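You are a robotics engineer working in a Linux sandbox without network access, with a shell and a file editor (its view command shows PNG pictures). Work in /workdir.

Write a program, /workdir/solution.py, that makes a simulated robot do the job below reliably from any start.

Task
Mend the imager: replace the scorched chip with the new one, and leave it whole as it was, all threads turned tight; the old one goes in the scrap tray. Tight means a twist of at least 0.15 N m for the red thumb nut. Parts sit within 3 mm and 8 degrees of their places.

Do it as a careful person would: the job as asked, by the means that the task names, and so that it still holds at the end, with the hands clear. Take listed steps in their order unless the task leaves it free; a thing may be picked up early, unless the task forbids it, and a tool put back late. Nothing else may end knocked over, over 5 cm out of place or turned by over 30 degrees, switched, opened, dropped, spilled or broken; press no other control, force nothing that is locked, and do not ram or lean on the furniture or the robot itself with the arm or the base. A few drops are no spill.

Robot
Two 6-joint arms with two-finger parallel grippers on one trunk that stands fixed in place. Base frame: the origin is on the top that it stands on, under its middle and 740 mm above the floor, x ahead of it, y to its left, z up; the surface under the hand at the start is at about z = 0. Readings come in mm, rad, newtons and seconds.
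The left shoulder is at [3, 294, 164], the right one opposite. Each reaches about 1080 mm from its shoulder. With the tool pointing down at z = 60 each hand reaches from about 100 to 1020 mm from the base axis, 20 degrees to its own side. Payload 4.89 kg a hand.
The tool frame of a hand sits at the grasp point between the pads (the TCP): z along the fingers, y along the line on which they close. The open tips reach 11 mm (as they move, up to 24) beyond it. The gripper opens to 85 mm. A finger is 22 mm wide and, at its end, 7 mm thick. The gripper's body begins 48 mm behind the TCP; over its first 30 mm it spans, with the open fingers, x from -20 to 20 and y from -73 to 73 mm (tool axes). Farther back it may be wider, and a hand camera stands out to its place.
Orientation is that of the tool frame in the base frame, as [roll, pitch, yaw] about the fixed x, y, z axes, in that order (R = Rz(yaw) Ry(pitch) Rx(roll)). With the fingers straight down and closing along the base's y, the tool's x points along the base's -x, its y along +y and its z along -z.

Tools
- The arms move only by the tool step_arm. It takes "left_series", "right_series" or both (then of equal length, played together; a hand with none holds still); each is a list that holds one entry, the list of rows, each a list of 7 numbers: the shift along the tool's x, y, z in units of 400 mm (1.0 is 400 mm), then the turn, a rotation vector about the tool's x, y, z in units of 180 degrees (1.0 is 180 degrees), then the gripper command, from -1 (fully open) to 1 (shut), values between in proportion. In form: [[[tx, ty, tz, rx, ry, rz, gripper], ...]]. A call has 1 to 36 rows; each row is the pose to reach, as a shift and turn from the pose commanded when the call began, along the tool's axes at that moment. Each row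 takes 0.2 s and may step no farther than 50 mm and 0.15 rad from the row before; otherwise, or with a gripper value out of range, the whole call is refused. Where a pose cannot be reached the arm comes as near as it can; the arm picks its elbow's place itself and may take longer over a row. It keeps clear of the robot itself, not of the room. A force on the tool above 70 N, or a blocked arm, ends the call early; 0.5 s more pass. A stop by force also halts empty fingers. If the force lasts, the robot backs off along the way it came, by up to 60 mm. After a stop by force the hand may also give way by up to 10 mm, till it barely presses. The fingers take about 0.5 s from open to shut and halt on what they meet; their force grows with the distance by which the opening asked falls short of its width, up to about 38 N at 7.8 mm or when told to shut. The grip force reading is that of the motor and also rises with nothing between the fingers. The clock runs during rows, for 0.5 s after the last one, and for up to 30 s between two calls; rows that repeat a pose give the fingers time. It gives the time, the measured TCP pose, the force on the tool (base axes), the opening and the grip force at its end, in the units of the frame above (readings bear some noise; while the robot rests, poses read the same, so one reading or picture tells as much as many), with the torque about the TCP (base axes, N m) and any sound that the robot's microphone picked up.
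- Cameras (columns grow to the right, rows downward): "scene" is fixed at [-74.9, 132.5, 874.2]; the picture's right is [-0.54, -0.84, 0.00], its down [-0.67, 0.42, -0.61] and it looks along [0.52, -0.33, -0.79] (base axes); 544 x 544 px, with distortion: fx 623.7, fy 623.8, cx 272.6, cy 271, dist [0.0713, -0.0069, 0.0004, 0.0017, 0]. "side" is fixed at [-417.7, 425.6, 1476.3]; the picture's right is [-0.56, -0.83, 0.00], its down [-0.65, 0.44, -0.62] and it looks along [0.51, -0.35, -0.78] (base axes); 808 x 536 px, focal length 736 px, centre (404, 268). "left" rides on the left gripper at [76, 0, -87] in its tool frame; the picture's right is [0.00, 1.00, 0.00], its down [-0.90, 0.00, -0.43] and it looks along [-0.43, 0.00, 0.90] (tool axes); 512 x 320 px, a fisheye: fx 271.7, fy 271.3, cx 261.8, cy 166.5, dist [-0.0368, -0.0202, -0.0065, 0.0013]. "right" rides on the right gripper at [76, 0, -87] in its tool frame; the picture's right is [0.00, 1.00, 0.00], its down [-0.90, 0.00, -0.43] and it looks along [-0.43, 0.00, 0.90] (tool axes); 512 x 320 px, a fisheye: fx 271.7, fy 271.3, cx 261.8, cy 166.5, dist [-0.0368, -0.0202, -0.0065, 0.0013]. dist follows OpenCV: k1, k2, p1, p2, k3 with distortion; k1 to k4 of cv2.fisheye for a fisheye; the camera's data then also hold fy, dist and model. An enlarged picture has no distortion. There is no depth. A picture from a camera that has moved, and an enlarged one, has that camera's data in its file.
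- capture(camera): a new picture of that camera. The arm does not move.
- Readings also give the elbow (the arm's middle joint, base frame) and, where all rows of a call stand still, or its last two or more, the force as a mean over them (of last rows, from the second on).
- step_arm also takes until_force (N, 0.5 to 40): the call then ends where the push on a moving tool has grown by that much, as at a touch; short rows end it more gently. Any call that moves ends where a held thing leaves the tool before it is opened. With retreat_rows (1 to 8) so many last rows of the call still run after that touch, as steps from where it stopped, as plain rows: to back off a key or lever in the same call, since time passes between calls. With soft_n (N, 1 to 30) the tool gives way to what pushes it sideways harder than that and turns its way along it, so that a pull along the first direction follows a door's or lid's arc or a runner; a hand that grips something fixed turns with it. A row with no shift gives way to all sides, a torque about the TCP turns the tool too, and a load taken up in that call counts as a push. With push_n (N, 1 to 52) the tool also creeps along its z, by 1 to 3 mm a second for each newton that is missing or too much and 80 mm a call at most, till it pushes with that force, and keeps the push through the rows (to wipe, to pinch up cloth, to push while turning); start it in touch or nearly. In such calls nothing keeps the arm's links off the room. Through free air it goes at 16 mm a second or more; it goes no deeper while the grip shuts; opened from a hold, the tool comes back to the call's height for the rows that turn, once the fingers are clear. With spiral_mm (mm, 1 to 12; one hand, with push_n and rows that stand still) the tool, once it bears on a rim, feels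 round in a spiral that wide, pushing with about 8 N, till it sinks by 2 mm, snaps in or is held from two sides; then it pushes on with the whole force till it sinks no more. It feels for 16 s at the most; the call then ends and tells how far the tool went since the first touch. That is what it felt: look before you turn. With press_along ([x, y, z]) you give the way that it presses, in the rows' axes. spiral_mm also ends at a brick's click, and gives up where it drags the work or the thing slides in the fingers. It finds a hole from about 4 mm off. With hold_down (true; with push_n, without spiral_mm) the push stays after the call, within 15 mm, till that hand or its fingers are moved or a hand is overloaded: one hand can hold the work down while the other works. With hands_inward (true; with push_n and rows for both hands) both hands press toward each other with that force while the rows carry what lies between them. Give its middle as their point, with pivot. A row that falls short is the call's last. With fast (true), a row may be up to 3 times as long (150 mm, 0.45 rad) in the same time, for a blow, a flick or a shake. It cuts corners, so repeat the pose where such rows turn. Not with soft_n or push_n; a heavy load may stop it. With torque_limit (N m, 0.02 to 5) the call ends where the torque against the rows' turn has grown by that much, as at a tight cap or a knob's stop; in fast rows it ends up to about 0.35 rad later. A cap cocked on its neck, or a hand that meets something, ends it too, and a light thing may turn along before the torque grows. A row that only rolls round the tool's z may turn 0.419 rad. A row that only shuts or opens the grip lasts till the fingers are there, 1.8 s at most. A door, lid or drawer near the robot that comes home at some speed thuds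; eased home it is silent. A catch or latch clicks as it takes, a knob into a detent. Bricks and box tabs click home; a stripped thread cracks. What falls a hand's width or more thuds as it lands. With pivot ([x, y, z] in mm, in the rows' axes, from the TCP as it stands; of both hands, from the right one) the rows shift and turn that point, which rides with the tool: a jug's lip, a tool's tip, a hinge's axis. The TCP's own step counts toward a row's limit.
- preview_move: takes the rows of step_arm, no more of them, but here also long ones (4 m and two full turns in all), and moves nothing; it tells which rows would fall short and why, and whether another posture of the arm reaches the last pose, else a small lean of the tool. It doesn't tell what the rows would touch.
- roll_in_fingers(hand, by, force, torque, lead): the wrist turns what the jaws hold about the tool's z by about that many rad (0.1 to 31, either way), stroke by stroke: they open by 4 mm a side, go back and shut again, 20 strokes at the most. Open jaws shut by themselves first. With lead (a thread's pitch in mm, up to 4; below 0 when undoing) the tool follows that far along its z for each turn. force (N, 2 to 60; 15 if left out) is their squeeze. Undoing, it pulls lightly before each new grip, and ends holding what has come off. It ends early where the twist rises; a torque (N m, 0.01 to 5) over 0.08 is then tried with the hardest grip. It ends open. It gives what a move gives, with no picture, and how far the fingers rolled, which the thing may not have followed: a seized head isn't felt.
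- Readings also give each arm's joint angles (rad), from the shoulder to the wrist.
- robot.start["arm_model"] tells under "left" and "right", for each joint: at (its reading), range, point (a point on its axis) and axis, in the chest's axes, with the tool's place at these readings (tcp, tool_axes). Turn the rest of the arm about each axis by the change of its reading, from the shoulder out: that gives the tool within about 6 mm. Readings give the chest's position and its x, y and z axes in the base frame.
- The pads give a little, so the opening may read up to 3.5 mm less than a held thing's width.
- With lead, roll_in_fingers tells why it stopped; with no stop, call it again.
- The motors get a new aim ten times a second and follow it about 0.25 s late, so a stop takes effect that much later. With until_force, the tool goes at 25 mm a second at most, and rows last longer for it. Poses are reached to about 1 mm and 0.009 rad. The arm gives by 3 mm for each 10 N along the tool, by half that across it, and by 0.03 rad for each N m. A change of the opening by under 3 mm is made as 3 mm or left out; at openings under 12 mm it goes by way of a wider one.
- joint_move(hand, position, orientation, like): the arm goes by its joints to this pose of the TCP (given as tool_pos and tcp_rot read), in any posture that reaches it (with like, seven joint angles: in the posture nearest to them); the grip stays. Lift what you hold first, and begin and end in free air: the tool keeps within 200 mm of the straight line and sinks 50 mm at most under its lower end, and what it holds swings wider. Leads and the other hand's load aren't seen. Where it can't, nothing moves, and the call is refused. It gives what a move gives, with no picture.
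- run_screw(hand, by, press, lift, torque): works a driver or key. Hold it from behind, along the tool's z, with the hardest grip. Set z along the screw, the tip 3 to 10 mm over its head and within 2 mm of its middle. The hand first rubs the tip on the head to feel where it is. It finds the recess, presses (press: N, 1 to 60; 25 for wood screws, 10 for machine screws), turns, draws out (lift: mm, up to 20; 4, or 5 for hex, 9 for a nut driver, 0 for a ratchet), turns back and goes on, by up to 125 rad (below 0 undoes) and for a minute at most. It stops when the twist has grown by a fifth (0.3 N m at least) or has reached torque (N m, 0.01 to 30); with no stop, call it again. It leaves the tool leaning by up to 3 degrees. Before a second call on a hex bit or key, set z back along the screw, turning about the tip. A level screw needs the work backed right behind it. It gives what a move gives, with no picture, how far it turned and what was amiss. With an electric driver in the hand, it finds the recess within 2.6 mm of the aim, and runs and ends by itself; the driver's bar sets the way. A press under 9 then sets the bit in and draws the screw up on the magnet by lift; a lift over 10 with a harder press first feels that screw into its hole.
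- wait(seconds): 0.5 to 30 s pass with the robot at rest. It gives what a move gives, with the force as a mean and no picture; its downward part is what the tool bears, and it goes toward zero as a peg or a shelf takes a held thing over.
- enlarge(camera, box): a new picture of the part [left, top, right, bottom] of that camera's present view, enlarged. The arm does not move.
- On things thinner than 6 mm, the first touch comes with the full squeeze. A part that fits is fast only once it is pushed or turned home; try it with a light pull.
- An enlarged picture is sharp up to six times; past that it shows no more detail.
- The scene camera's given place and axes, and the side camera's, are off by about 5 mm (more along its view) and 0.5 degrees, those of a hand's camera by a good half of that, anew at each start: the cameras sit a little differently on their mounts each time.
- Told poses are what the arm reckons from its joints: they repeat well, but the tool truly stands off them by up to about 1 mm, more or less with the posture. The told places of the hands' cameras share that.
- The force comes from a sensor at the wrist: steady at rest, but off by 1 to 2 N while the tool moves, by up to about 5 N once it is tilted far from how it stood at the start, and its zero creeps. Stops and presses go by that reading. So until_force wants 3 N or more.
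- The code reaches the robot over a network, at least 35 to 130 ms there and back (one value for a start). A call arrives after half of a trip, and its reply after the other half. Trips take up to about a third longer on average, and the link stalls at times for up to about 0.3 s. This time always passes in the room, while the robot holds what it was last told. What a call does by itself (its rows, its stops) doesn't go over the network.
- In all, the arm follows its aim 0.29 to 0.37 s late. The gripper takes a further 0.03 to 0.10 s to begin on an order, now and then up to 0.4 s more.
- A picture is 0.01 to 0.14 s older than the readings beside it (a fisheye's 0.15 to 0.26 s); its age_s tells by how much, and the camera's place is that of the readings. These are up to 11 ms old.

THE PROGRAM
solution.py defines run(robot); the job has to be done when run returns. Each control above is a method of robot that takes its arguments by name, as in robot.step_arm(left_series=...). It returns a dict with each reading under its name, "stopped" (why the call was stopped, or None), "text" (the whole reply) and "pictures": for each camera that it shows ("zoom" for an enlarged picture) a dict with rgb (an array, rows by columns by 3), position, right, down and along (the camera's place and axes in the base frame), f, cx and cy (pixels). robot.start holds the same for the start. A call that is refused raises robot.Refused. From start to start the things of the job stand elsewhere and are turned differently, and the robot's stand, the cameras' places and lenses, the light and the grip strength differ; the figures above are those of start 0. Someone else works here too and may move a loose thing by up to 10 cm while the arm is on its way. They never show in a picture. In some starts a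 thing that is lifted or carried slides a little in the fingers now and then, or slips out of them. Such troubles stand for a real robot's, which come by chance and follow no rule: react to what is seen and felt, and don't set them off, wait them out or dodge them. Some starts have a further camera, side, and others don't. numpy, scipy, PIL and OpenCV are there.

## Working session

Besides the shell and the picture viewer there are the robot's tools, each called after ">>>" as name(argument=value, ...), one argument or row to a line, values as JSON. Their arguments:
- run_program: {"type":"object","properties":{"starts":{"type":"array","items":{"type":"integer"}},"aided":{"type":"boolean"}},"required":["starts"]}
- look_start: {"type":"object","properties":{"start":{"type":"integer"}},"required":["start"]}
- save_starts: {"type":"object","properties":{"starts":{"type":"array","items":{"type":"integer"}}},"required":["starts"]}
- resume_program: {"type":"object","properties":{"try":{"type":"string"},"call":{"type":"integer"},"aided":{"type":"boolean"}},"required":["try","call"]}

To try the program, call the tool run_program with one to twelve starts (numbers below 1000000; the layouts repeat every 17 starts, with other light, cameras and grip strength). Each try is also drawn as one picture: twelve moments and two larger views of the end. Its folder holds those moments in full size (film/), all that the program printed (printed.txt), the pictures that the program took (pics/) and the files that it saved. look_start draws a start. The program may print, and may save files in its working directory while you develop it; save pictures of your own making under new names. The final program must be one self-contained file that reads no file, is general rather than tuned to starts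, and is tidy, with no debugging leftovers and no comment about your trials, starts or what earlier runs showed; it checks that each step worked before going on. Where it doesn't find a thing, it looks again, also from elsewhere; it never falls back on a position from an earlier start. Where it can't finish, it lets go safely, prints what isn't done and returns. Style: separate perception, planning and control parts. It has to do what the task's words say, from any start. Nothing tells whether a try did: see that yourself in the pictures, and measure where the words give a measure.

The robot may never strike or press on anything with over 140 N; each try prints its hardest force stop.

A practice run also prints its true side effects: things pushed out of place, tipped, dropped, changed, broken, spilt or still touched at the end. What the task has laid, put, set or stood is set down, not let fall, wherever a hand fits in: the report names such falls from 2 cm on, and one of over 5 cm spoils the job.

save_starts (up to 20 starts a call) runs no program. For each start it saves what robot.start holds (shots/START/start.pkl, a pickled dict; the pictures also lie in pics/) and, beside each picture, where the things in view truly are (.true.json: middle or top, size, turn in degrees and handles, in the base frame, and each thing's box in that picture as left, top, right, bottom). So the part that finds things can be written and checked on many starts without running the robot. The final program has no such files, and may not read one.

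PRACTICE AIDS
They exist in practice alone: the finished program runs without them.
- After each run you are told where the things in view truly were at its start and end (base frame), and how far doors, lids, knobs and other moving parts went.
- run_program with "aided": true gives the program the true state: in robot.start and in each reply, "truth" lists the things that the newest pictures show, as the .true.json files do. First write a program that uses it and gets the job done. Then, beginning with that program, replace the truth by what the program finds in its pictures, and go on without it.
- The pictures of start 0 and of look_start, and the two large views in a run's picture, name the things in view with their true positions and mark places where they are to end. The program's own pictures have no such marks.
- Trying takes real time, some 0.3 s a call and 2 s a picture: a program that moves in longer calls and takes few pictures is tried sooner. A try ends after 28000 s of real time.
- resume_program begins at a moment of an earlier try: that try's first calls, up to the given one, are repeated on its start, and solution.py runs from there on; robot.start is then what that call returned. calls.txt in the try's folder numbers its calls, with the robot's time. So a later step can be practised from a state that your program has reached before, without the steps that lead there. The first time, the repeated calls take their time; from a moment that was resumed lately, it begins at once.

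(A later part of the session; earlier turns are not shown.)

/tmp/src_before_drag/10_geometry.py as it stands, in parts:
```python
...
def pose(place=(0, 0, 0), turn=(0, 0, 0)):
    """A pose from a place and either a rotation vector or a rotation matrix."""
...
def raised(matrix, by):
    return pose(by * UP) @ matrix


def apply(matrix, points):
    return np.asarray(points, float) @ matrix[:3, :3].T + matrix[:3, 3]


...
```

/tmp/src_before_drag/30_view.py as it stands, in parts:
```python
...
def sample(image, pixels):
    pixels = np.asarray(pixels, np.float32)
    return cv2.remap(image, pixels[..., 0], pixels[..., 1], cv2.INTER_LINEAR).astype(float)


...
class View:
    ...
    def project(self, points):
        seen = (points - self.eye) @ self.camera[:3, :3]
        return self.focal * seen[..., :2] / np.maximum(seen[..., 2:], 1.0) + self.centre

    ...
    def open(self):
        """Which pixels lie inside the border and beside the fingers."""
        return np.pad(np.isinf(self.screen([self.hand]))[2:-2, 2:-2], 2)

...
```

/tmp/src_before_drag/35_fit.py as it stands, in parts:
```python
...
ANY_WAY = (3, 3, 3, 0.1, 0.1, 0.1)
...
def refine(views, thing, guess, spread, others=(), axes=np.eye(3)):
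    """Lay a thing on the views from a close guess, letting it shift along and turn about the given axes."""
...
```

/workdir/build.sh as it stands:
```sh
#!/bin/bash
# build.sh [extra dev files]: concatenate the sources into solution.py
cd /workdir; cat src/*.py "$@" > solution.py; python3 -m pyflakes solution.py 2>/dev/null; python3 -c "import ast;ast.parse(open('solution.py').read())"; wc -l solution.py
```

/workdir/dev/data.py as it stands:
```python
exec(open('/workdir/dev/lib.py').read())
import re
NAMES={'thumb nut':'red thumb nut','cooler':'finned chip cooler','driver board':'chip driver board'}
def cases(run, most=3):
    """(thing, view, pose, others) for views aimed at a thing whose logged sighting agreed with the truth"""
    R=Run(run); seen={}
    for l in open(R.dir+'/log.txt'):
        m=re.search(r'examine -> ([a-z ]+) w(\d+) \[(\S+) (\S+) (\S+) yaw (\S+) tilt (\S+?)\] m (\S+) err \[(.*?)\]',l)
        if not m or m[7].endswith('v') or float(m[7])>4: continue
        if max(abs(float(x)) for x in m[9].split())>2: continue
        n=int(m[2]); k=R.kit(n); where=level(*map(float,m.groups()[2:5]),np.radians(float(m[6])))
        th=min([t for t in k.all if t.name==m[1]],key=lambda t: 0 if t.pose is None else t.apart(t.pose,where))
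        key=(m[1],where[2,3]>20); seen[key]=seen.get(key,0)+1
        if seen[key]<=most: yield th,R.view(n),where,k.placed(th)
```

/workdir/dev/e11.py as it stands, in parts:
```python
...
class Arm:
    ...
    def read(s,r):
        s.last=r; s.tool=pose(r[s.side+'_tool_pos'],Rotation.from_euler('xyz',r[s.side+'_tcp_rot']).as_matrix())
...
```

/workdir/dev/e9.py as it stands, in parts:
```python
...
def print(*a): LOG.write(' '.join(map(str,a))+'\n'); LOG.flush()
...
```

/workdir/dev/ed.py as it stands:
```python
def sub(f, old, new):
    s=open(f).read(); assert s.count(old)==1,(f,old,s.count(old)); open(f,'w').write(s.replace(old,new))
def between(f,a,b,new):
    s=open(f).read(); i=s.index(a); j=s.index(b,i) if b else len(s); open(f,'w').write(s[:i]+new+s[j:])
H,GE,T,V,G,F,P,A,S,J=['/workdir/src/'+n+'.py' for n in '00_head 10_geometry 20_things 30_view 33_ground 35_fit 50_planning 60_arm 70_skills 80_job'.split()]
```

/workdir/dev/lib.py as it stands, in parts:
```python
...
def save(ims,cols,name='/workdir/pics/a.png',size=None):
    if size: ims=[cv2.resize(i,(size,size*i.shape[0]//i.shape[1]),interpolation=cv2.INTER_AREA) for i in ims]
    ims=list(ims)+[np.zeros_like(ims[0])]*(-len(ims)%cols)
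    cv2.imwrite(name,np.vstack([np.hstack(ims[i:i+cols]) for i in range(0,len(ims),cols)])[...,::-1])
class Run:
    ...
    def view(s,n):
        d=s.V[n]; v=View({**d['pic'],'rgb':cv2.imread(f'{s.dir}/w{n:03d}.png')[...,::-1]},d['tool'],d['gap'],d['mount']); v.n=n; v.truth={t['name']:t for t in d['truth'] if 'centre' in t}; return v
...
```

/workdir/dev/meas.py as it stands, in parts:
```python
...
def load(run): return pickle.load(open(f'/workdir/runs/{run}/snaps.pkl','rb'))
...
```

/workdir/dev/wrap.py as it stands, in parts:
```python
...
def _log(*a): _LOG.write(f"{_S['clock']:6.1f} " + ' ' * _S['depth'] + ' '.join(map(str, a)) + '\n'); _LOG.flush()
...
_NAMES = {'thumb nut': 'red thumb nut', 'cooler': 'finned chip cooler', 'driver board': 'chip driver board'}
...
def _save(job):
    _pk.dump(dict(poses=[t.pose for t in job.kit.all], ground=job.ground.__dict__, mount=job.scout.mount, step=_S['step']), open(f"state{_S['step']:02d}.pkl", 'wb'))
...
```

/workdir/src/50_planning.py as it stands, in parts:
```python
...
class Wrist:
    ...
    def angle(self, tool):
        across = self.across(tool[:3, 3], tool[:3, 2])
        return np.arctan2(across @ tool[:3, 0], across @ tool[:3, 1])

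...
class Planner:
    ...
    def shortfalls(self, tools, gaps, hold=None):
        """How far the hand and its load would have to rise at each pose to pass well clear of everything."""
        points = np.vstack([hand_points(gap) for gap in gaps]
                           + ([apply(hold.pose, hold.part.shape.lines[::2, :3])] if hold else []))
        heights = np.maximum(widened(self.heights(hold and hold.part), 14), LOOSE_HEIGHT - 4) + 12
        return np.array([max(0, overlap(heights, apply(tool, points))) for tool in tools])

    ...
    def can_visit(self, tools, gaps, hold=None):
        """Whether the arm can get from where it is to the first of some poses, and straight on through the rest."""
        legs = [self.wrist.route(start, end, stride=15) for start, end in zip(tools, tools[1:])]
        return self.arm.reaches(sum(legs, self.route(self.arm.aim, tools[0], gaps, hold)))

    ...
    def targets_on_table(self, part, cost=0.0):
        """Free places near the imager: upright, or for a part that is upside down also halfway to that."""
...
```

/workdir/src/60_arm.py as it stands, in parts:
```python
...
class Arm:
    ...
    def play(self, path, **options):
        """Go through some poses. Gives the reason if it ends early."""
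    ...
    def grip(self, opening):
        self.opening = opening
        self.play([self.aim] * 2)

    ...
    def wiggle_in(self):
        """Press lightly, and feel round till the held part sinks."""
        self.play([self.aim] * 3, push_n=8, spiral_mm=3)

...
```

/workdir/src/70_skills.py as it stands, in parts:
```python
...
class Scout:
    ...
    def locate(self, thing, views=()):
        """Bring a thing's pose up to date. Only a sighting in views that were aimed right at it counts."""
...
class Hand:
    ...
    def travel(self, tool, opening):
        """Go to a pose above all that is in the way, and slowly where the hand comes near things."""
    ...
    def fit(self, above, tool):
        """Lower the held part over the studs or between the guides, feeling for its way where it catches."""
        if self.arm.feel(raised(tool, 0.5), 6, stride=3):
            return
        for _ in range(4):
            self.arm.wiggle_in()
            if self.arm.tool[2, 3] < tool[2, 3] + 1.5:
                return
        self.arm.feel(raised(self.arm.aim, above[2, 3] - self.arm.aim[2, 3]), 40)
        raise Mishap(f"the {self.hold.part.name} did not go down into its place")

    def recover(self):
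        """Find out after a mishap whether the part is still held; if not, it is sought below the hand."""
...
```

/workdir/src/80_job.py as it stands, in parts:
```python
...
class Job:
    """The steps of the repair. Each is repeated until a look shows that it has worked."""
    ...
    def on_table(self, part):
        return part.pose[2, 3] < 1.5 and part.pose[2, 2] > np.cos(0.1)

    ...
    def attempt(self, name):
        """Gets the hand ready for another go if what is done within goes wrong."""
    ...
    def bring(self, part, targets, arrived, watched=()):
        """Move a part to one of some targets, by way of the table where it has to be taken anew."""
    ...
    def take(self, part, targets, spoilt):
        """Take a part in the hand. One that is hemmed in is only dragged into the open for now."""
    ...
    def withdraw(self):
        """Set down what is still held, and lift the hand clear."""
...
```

```bash
cd /workdir; sed -n '/== 8/,/== 9/p' runs/034_start303/log.txt | grep -v "preview no\|look_past" | sed 's/stopped in row [0-9]* (right hand): //; s/  */ /g' | cut -c1-175; echo; sed -n '/== 8/,/== 9/p' runs/034_start221/log.txt | grep -v "preview no\|look_past" | sed 's/stopped in row [0-9]* (right hand): //; s/  */ /g' | cut -c1-175
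cat > dev/tmp.py <<'E'
exec(open('/workdir/dev/lib.py').read())
R=Run('025_start7'); ims=[]
for n,c,r in ((10,(254,-403,10),70),(40,(242,-182,62),110),(41,(242,-182,62),250),(58,(242,-182,62),110)):
    v=R.view(n); u=np.clip(v.project(np.array(c,float)).astype(int),r,511-r); ims.append(cv2.resize(v.rgb[u[1]-r:u[1]+r,u[0]-r:u[0]+r],(420,420),interpolation=cv2.INTER_CUBIC))
save(ims,4)
E
python3 dev/tmp.py
```

```text
 537.7 == 8 fit the new chip call 281
 544.9 search -> new chip w[44, 45] [230.0 -197.7 4.1 yaw 99 tilt 10.7] 0.87 
 544.9 examine -> new chip w45 [229.5 -197.8 4.3 yaw -82 tilt 13.1] m 0.88 err [-0.7 0.5 -1. ] T yaw 98.0 tilt 11 
 544.9 choose_grasp -> (0, 0, 6) play 16 clash -1.9 turn 0.0 tool [234.0 -201.9 30.4 yaw -82 tilt 13.1v] q7 -1.5 
 557.2 find_in_hand -> w46 m 0.82 d [ 0.3 0.2 -0.7] [ 0.001 0.025 -0.001] err [-0.9 0. -0.3] T yaw 98.0 tilt 11 
 560.5 choose_target -> [170.6 -111.9 52.0 yaw -45 tilt 0.0] True tool [170.9 -111.8 78.1 yaw -45 tilt 1.5v] 
 563.6 find_in_hand -> w47 m 0.94 d [ 0.3 -0.3 -0.8] [ 0.003 0.037 -0.006] err [-0.1 -0.8 1.2] T yaw 135.0 tilt 2 
 569.7 # 298 STOP the force on the tool changed by as mu [171.6, -112.4, 80.2] gap 32.0 F [0.8, -0.6, 0.0] 
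 574.2 # 299 STOP it sank and bears again, or is held fro [172.1, -113.2, 80.0] gap 32.0 F [-0.2, 0.9, 0.8] 
 579.1 # 300 STOP it sank and bears again, or is held fro [171.2, -112.8, 79.6] gap 32.0 F [1.0, 0.0, 0.7] 
 596.5 # 301 STOP [171.1, -113.3, 79.6] gap 32.0 F [7.1, 6.5, 6.0] 
 609.8 # 302 STOP [162.9, -112.1, 81.9] gap 32.0 F [0.0, -3.2, 8.9] 
 612.8 fit !! the new chip did not go down into its place
 612.8 put !! the new chip did not go down into its place
 613.9 choose_target -> [170.6 -111.9 52.0 yaw -45 tilt 0.0] True tool [171.0 -112.2 77.4 yaw -45 tilt 3.6v] 
 615.8 find_in_hand -> w48 m 0.84 d [ 0.1 -0.2 -0. ] [0.001 0.013 0.001] err [ 0. -0.9 0.5] T yaw 135.0 tilt 2 
 621.8 # 309 STOP the force on the tool changed by as mu [171.4, -112.7, 80.0] gap 32.0 F [1.2, -0.6, 0.8] 
 625.9 # 310 STOP it sank and bears again, or is held fro [172.2, -113.0, 79.2] gap 32.0 F [-0.6, 1.1, 0.3] 
 643.2 # 311 STOP [171.3, -111.7, 78.6] gap 32.0 F [7.7, -11.5, 6.7] 
 643.2 fit -> [0.3 0.8 1.2] 0.045 F [0.71, -0.07, 5.99] 
 652.7 examine -> new chip w50 [170.9 -111.6 52.3 yaw -46 tilt 2.2] m 0.82 err [-0.3 -0.5 0.2] T yaw 135.0 tilt 0 
 652.7 == 9 fit the contact frame call 319

 500.1 == 8 fit the new chip call 286
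 508.0 search -> new chip w[47, 48] [272.7 -152.6 4.4 yaw -127 tilt 12.2] 0.89 
 508.0 examine -> new chip w48 [272.7 -152.6 4.5 yaw 53 tilt 12.4] m 0.89 err [ 0.7 -0.7 0.2] T yaw 52.0 tilt 10 
 508.0 choose_grasp -> (0, 0, 6) play 16 clash -2.2 turn 3.1 tool [267.0 -153.2 30.7 yaw -127 tilt 12.4v] q7 -0.3 
 518.4 find_in_hand -> w49 m 0.84 d [ 0.2 0.1 -0.6] [-0.001 0.078 0. ] err [-0.4 -1. 1.1] T yaw 52.0 tilt 11 
 522.2 choose_target -> [342.4 -101.0 52.0 yaw 90 tilt 0.0] True tool [342.5 -102.3 78.2 yaw -90 tilt 4.5v] 
 524.8 find_in_hand -> w50 m 0.88 d [ 0.1 -0.2 -0.4] [-0.001 0.005 0.005] err [-0.2 -1.5 1.5] T yaw 90.0 tilt 2 
 530.6 # 304 STOP the force on the tool changed by as mu [342.6, -102.3, 80.9] gap 31.9 F [0.5, -0.7, 1.2] 
 535.9 # 305 STOP it sank and bears again, or is held fro [341.8, -102.8, 80.3] gap 31.9 F [1.3, -0.8, 0.9] 
 553.1 # 306 STOP [342.1, -101.9, 79.0] gap 31.9 F [3.6, -3.3, 7.1] 
 553.1 fit -> [-0.2 0.4 1.2] 0.028 F [1.02, -0.25, 6.95] 
 557.8 examine -> new chip w51 [342.4 -100.9 52.5 yaw 90 tilt 2.4] m 0.84 err [ 0.3 -1.1 0.4] T yaw 90.0 tilt 0 
 557.8 == 9 fit the contact frame call 311
```

View /workdir/pics/a.png

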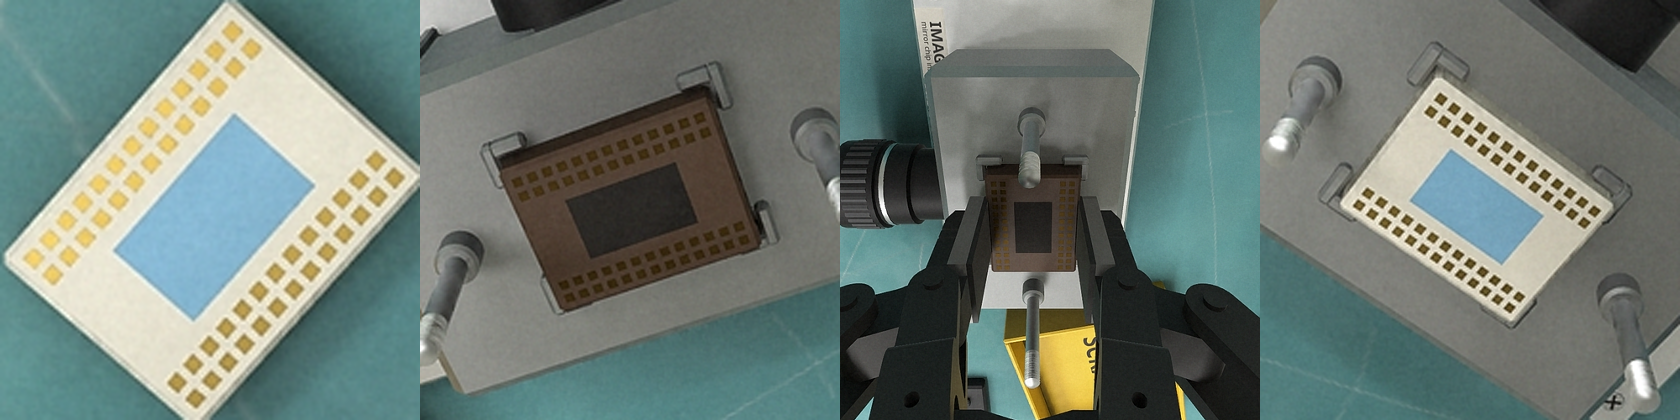

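```bash
cd /workdir; cat > dev/tmp.py <<'E'
exec(open('/workdir/dev/ed.py').read())
sub(A,'''        """Press lightly, and feel round till the held part sinks."""
        self.play([self.aim] * 3, push_n=8, spiral_mm=3)''','''        """Press lightly, and feel round till the held part sinks. Gives whether it sank or was caught."""
        return bool(self.play([self.aim] * 3, push_n=8, spiral_mm=3))''')
sub(S,'''            self.arm.wiggle_in()
            if self.arm.tool[2, 3] < tool[2, 3] + 1.5:''','''            caught = self.arm.wiggle_in()
            if self.arm.tool[2, 3] < tool[2, 3] + (3 if caught else 1.5):''')
E
python3 dev/tmp.py
cat > dev/drops.py <<'E'
def _run(robot):
    job = Job(robot); a, kit, pl, hand = job.arm, job.kit, job.planner, job.hand
    d = _pk.load(open(f'/workdir/runs/{_FROM[0]}/state{_FROM[1]:02d}.pkl', 'rb'))
    for t, p in zip(kit.all, d['poses']): t.pose = p
    job.ground.__dict__.update(d['ground']); job.scout.mount = d['mount']; a.opening = a.gap
    rng = np.random.default_rng(_SEED); out = open('drops.txt', 'w')
    for n, (name, kind) in enumerate(_DROPS):
        part = kit.nuts[1] if name == 'nut' else getattr(kit, name)
        home = None
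        for _ in range(4):
            with job.attempt('setup'):
                if not hand.hold:
                    job.scout.locate(part); job.take(part, pl.targets_on_table(part), [])
                if hand.hold:
                    if kind == 'tray':
                        e = rng.uniform(-1, 1, 2); e /= np.abs(e).max(); xy = apply(kit.tray.pose, (*(e * (63, 48) + rng.normal(size=2) * 12), 0))
                    elif kind == 'edge':
                        e = rng.uniform(-1, 1, 2); e /= np.abs(e).max(); xy = apply(kit.housing.pose, (*(e * (62, 42) + rng.normal(size=2) * 8), 0))
                    elif kind == 'top': xy = apply(kit.housing.pose, (*(rng.normal(size=2) * (18, 12)), 0))
                    elif kind == 'free': xy = part.pose[:3, 3]
                    else: xy = getattr(kit, kind).centre + rng.normal(size=3) * 18
                    tools = [a.wrist.tool((*xy[:2], 0), np.clip(a.wrist.angle(a.aim) + k, -2.6, 2.6)) for k in rng.normal(size=8) * 0.7]
                    tools = [raised(t, max(pl.shortfalls([t], [hand.hold.grip.width], hand.hold)[0], rng.uniform(70, 135))) for t in tools]
                    tool = next(t for t in tools if pl.can_visit([t], [hand.hold.grip.width], hand.hold))
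                    if kind == 'free': tool = tool @ pose(turn=(0, rng.choice([-1, 1]) * rng.uniform(0.4, 0.9), 0)); tool = raised(tool, 50)
                    hand.travel(tool, 0); a.grip(hand.hold.grip.opening); hand.recover(); break
        _log(f'== DROP {n} {name} {kind} call {_S["calls"]}'); t0, w0 = _S['clock'], len(_V); _S['step'] = 20 + n; _save(job); lifted = []
        def arrived(p): return bool(lifted) and job.on_table(p)
        def targets(p):
            if hand.hold: lifted.append(1)
            return pl.targets_on_table(p)
        try: job.bring(part, targets, arrived); res = 'ok'
        except Failure as e: res = f'FAIL {e}'
        T = [t for v in _V[w0:] for t in v['truth'] if t['name'] == _NAMES.get(part.name, part.name) and 'centre' in t]
        out.write(f"{n} {name} {kind} w{w0} {res} {_S['clock'] - t0:.0f}s landed {T and (T[0]['centre'], T[0]['tilt'])} ended {T and (T[-1]['centre'], T[-1]['tilt'])}\n"); out.flush()
        if res != 'ok':
            if hand.hold: job.withdraw()
            for k in range(n + 1, len(_DROPS)):
                if _DROPS[k][0] == name: _DROPS[k] = (_SPARE.pop() if _SPARE else 'nut', _DROPS[k][1])
    job.withdraw()
E
cat > /tmp/extra.py <<'E'
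_FROM=('025_start7',8); _SEED=1; _SPARE=[]
_DROPS=[('frame','tray'),('new_chip','tray'),('plate','edge'),('cooler','tray'),('nut','edge'),('new_chip','edge'),('frame','top'),('board','tray'),('cooler','edge'),('nut','free'),('board','edge'),('new_chip','top')]
E
./build.sh dev/wrap.py dev/drops.py /tmp/extra.py
```

```text
1872 solution.py
```

>>> resume_program(
  try="025_start7",
  call=280,
  aided=true,
)

```text
start 7: the program ran to its end; ended at 1401 s after 539 calls; force stops 2, the hardest at 78 N; side effects: none; picture: runs/035_start7/film.png
truly, at the start (base frame, mm): new chip middle [254.0, -403.0, 5.0], turned 146.0 degrees; chip driver board middle [242.0, -182.0, 76.0], turned -45.0 degrees; backing plate middle [242.0, -182.0, 76.0], turned -45.0 degrees; finned chip cooler middle [242.0, -182.0, 90.0], turned -45.0 degrees; red thumb nut middle [216.0, -156.0, 101.0], turned -45.0 degrees; red thumb nut middle [268.0, -209.0, 101.0], turned -45.0 degrees; scorched chip middle [242.0, -182.0, 57.0], turned -45.0 degrees; scrap tray top [387.0, -264.0, 4.0], turned -32.0 degrees; imager leaflet middle [377.0, 33.0, 133.0], turned -46.0 degrees; chip carrier middle [346.0, -382.0, 6.0], turned -45.0 degrees; scrap tray middle [387.0, -264.0, 13.0], turned -32.0 degrees
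truly, at the end (base frame, mm): new chip middle [417.0, -253.0, 9.0], turned -128.0 degrees; contact frame middle [394.0, -201.0, 8.0], turned -6.0 degrees; chip driver board middle [456.0, -452.0, 7.0], turned -45.0 degrees; backing plate middle [293.0, -282.0, 9.0], turned 154.0 degrees; finned chip cooler middle [509.0, -346.0, 10.0], turned -45.0 degrees; red thumb nut middle [303.0, -111.0, 16.0], turned -49.0 degrees; red thumb nut middle [164.0, -70.0, 16.0], turned 61.0 degrees; scorched chip middle [367.0, -233.0, 9.0], turned -6.0 degrees; scrap tray top [408.0, -232.0, 4.0], turned -6.0 degrees; imager leaflet middle [377.0, 33.0, 133.0], turned -46.0 degrees; scrap tray middle [408.0, -232.0, 13.0], turned -6.0 degrees; chip carrier middle [346.0, -382.0, 6.0], turned -45.0 degrees
setup: the fingers did not close on the part; trying again
new chip: the fingers met something on their way down; trying again
new chip: the arm was stopped on its way: stopped in row 8 (right hand): the force on the tool passed its limit at 78 N (the readings are from after the stop); the commanded pose is now the measured one; trying again
Traceback (most recent call last):
  File "solution.py", line 1828, in run
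    try: _run(_Proxy(robot))
         ~~~~^^^^^^^^^^^^^^^
  File "solution.py", line 1843, in _run
    job.scout.locate(part); job.take(part, pl.targets_on_table(part), [])
                            ~~~~~~~~^^^^^^^^^^^^^^^^^^^^^^^^^^^^^^^^^^^^^
  File "solution.py", line 1677, in take
    raise Failure(f"there is no way to take hold of the {part.name} where it lies")
<run_path>.Failure: there is no way to take hold of the thumb nut where it lies
```

```bash
cd /workdir; d=$(ls -d runs/*_start7 | tail -1); cat $d/drops.txt
```

```text
0 frame tray w8 FAIL there is no way to take hold of the contact frame where it lies 14s landed ([408.0, -232.0, 20.0], 51) ended ([408.0, -232.0, 20.0], 51)
1 new_chip tray w13 FAIL the new chip was not found 288s landed ([419.0, -306.0, 19.0], 50) ended ([401.0, -257.0, 9.0], 0)
2 plate edge w67 FAIL there is no way to take hold of the backing plate where it lies 14s landed ([345.0, -267.0, 39.0], 90) ended ([345.0, -267.0, 39.0], 90)
3 cooler tray w74 ok 231s landed ([362.0, -219.0, 31.0], 13) ended ([509.0, -346.0, 10.0], 0)
4 nut edge w112 ok 120s landed ([193.0, -69.0, 10.0], 80) ended ([164.0, -70.0, 16.0], 0)
5 nut edge w130 FAIL there is no way to take hold of the thumb nut where it lies 18s landed ([303.0, -111.0, 16.0], 180) ended ([164.0, -70.0, 16.0], 0)
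```

```bash
cd /workdir; cat > dev/lg.sh <<'E'
#!/bin/bash
# lg.sh run from to
sed -n "/$2/,/$3/p" /workdir/runs/$1/log.txt | grep -v "preview no\|look_past" | sed 's/stopped in row [0-9]* (right hand): //; s/  */ /g; s/ cpu.*//' | cut -c1-${4:-165}
E
chmod +x dev/lg.sh; dev/lg.sh 035_start7 "DROP 0" "DROP 2" | grep -v search | head -40
cat > dev/v.py <<'E'
exec(open('/workdir/dev/lib.py').read())
R=Run(sys.argv[1]); ns=list(map(int,sys.argv[2:])); ims=[]
for n in ns:
    im=R.view(n).rgb.copy(); cv2.putText(im,str(n),(5,30),0,1,(255,0,255),2); ims.append(im)
save(ims,min(5,len(ims)),size=340)
E
python3 dev/v.py 035_start7 8 9 14 15 22 24 67 68 131 132
```

```text
 575.0 == DROP 0 frame tray call 38
 580.8 examine -> contact frame w9 [409.7 -229.1 18.2 yaw 148 tilt 51.3] m 0.75 err [0.1 0.2 0.7] T yaw -32.0 tilt 51 
 589.3 choose_grasp -> None 
 589.3 choose_drag -> None 
 595.2 examine -> new chip w11 [254.0 -403.4 -0.0 yaw -34 tilt 0.0] m 0.91 err [-0. -0.4 -0.2] T yaw 146.0 tilt 0 
 595.2 choose_grasp -> (0, 0, 6) play 16 clash -3.0 turn 3.1 tool [254.9 -404.1 29.2 yaw 146 tilt 22.9v] q7 -0.0 
 605.5 find_in_hand -> w12 m 0.94 d [-1. 0.2 0.7] [ 0.003 -0.086 -0.003] err [ 0.3 -0.5 -1.3] T yaw 146.0 tilt 0 
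 617.7 == DROP 1 new_chip tray call 61
 629.1 examine -> new chip w15 [422.4 -308.3 15.9 yaw 58 tilt 50.8] m 0.73 err [ 0.1 -0.3 -0.1] T yaw -122.0 tilt 50 
 636.6 examine -> new chip w17 [422.4 -308.3 15.6 yaw 59 tilt 51.3] m 0.76 err [ 0.1 -0.4 -0.3] T yaw -122.0 tilt 50 
 636.6 choose_grasp -> (0, 0, 6) play 16 clash 6.1 turn 1.6 tool [413.0 -303.0 43.8 yaw 148 tilt 39.8v] q7 0.7 
 636.6 choose_drag -> [413.9 -297.2 39.4 yaw -165 tilt 0.0v] [409.2 -290.8 33.7 yaw -165 tilt 0.0v] 
 642.6 # 80 STOP the force on the tool changed by as muc [413.4, -296.7, 51.2] gap 0.0 F [-0.7, 0.4, 0.2] 
 644.7 # 81 STOP [409.8, -290.6, 46.5] gap 0.0 F [-0.1, -0.2, -0.5] 
 660.6 examine -> new chip w20 [422.2 -308.0 15.5 yaw -122 tilt 49.0] m 0.73 err [ 0.1 -0.1 0.7] T yaw -122.0 tilt 47 
 660.6 choose_grasp -> (0, 0, 6) play 16 clash 6.0 turn 1.6 tool [413.8 -303.3 44.1 yaw 148 tilt 37.5v] q7 0.7 
 660.6 choose_drag -> [413.7 -296.8 39.8 yaw -165 tilt 0.0v] [409.0 -290.3 33.7 yaw -165 tilt 0.0v] 
 669.1 # 95 STOP the force on the tool changed by as muc [413.5, -297.4, 50.4] gap 0.0 F [-0.6, 0.3, -0.2] 
 671.0 # 96 STOP [409.1, -291.1, 47.7] gap 0.0 F [-0.2, -0.1, -0.3] 
 678.4 examine -> new chip w22 [422.4 -307.6 14.9 yaw -121 tilt 48.3] m 0.76 err [0.3 0.2 0.1] T yaw -122.0 tilt 46 
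 678.4 choose_grasp -> (0, 0, 6) play 16 clash 6.7 turn 1.6 tool [414.3 -303.4 43.6 yaw 148 tilt 36.8v] q7 0.7 
 678.4 choose_drag -> [408.6 -305.0 39.2 yaw 177 tilt 0.0v] [403.9 -298.5 33.7 yaw 177 tilt 0.0v] 
 686.2 # 107 STOP the force on the tool changed by as muc [408.7, -304.9, 48.1] gap 0.0 F [-0.4, 0.4, -0.4] 
 688.3 # 108 STOP [403.9, -298.3, 42.5] gap 0.0 F [-0.2, -0.2, -0.5] 
 695.8 examine -> new chip w24 [420.5 -305.3 4.0 yaw 59 tilt 0.0] m 0.80 err [-0.5 -0.3 -0.2] T yaw -121.0 tilt 0 
 695.8 choose_grasp -> (0, 0, 6) play 7 clash -3.0 turn 3.1 tool [420.5 -305.3 30.8 yaw -121 tilt 0.0v] q7 -1.1 
 703.5 # 118 STOP the force on the tool changed by as mu [421.3, -305.0, 36.3] gap 39.2 F [-0.3, 0.4, 0.8] 
 704.8 reach_round !! the fingers met something on their way down
 704.8 pick !! the fingers met something on their way down
 706.4 examine -> new chip w25 [420.0 -305.2 4.0 yaw 59 tilt 0.0] m 0.96 err [-1. -0.2 -0.1] T yaw -121.0 tilt 0 
 706.4 choose_grasp -> (0, 0, 6) play 16 clash -0.8 turn 0.0 tool [419.6 -305.9 34.0 yaw 59 tilt 11.5v] q7 1.9 
 721.5 find_in_hand -> w26 m 0.64 d [ 0.7 -0.5 -0.8] [-0.001 0.01 -0.001] err [ 0.7 -0.1 1.6] T yaw -121.0 tilt 0 
 724.5 choose_target -> [138.0 -112.0 0.0 yaw -75 tilt 0.0] False tool [137.2 -111.1 29.1 yaw -75 tilt 10.9v] 
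 726.9 # 130 STOP the force on the tool passed its limit [417.0, -253.2, 105.4] gap 46.1 F [0.0, -0.2, -0.5] 
 726.9 put !! the arm was stopped on its way: the force on the tool passed its limit at 78 N (the readings are from after the stop); the commanded pose is now the me
 741.1 examine -> new chip w29 [484.8 -319.1 18.5 yaw 136 tilt 48.0v] m 0.34 err [ 86.2 -64.8 6.2] T yaw -106.0 tilt 0 
 766.6 examine -> new chip w35 [521.9 -358.4 21.7 yaw -44 tilt 13.1v] m 0.34 err [ 120.1 -100.6 8. ] T yaw -106.0 tilt 0 
 780.0 examine -> new chip w38 [401.0 -256.8 3.9 yaw -105 tilt 1.0] m 0.25 err [ 0.1 0.1 -0.3] T yaw -106.0 tilt 0 
 811.6 examine -> new chip w45 [489.4 -326.0 16.3 yaw -43 tilt 29.8v] m 0.30 err [ 90. -70.8 3.1] T yaw -106.0 tilt 0 
 825.1 examine -> new chip w48 [525.2 -365.8 11.3 yaw 136 tilt 10.7] m 0.41 err [ 124.7 -109.5 7. ] T yaw -106.0 tilt 0 
```

View /workdir/pics/a.png

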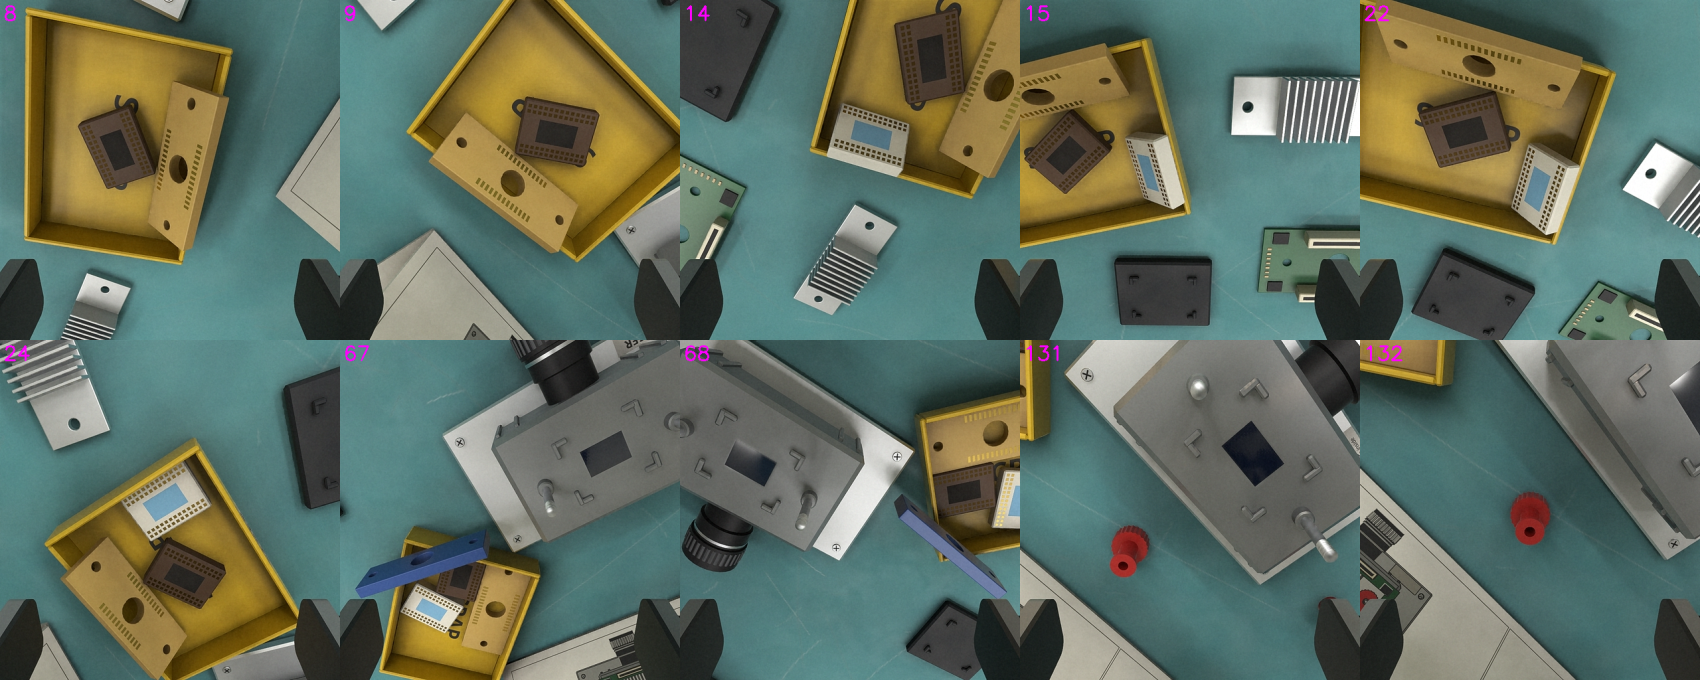

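```bash
cd /workdir; cat > dev/tmp.py <<'E'
exec(open('/workdir/dev/data.py').read())
ims=[]
for run in ('025_start7','025_start4','034_start12','034_start221','034_start313','025_start18'):
    for th,v,where,others in cases(run,1):
        if th.name=='contact frame' or (th.name=='backing plate' and run=='025_start7'):
            w=refine([v],th,where,ANY_WAY,others).pose
            y,x=np.mgrid[-20:20:0.125,-48:48:0.125]; pts=apply(w,np.dstack([x,y,0*x+8]))
            ims.append(np.uint8(np.clip(sample(v.rgb,v.project(pts))*(2.5 if 't12' in run else 1),0,255)))
save(ims[:12],3,size=560)
g=ims[2].astype(float).sum(2)
row=g[int((20+11.5)*8):int((20+12.5)*8)].mean(0); d=np.gradient(ndimage.gaussian_filter1d(row,2))
from scipy.signal import find_peaks
print((find_peaks(np.abs(d),height=1.5)[0]/8-48).round(1))
col=np.abs(np.gradient(g[:,int(28*8):int(68*8)],axis=1)).mean(1); print([(round(i/8-20,1),round(c,1)) for i,c in enumerate(col) if i%6==0 and c>0.9])
E
python3 dev/tmp.py; grep -ho "gap [0-9.]*" runs/034_*/log.txt runs/025_*/log.txt | sort | uniq -c | tr '\n' ' '
```

```text
[-46.  -45.  -44.2 -40.2 -36.1 -33.1 -20.  -19.1 -17.5 -16.1 -14.5 -13.1
 -11.5 -10.1  -8.5  -7.1  -5.4  -4.1  -2.5  -1.1   0.5   1.9   3.6   4.9
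   6.6   7.9   9.6  11.   12.6  14.   15.6  16.9  18.6  21.6  31.2  33.1
  36.9  45.   46.1  46.9]
[(-20.0, np.float64(1.1)), (-19.2, np.float64(1.8)), (-18.5, np.float64(3.9)), (-17.8, np.float64(3.0)), (-17.0, np.float64(1.1)), (-16.2, np.float64(1.3)), (-15.5, np.float64(1.3)), (-14.8, np.float64(9.7)), (-14.0, np.float64(9.8)), (-13.2, np.float64(9.9)), (-12.5, np.float64(10.2)), (-11.8, np.float64(9.8)), (-11.0, np.float64(6.9)), (-10.2, np.float64(1.3)), (-9.5, np.float64(1.3)), (-8.8, np.float64(1.3)), (-8.0, np.float64(2.3)), (-7.2, np.float64(3.7)), (-6.5, np.float64(3.5)), (-5.8, np.float64(3.7)), (-5.0, np.float64(3.5)), (-4.2, np.float64(3.6)), (-3.5, np.float64(3.7)), (-2.8, np.float64(3.5)), (-2.0, np.float64(3.7)), (-1.2, np.float64(3.8)), (-0.5, np.float64(4.0)), (0.2, np.float64(3.3)), (1.0, np.float64(4.0)), (1.8, np.float64(3.7)), (2.5, np.float64(3.9)), (3.2, np.float64(3.6)), (4.0, np.float64(3.9)), (4.8, np.float64(3.7)), (5.5, np.float64(3.9)), (6.2, np.float64(3.5)), (7.0, np.float64(3.2)), (7.8, np.float64(2.6)), (8.5, np.float64(1.4)), (9.2, np.float64(1.2)), (10.0, np.float64(1.1)), (10.8, np.float64(1.9)), (11.5, np.float64(12.6)), (12.2, np.float64(12.4)), (13.0, np.float64(12.5)), (13.8, np.float64(13.1)), (14.5, np.float64(12.3)), (15.2, np.float64(6.6)), (16.0, np.float64(1.5)), (16.8, np.float64(1.4)), (17.5, np.float64(1.7)), (18.2, np.float64(3.4)), (19.0, np.float64(1.1)), (19.8, np.float64(1.2))]
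      6 gap 0.0      13 gap 21.1       7 gap 21.2       2 gap 21.3       2 gap 22.0       4 gap 22.3       1 gap 22.8       3 gap 22.9       4 gap 27.9       2 gap 28.0       6 gap 31.9      17 gap 32.0       5 gap 32.1       2 gap 34.0       2 gap 36.0      10 gap 51.9       1 gap 53.6       1 gap 54.7       2 gap 54.8       2 gap 54.9       1 gap 55.2 
```

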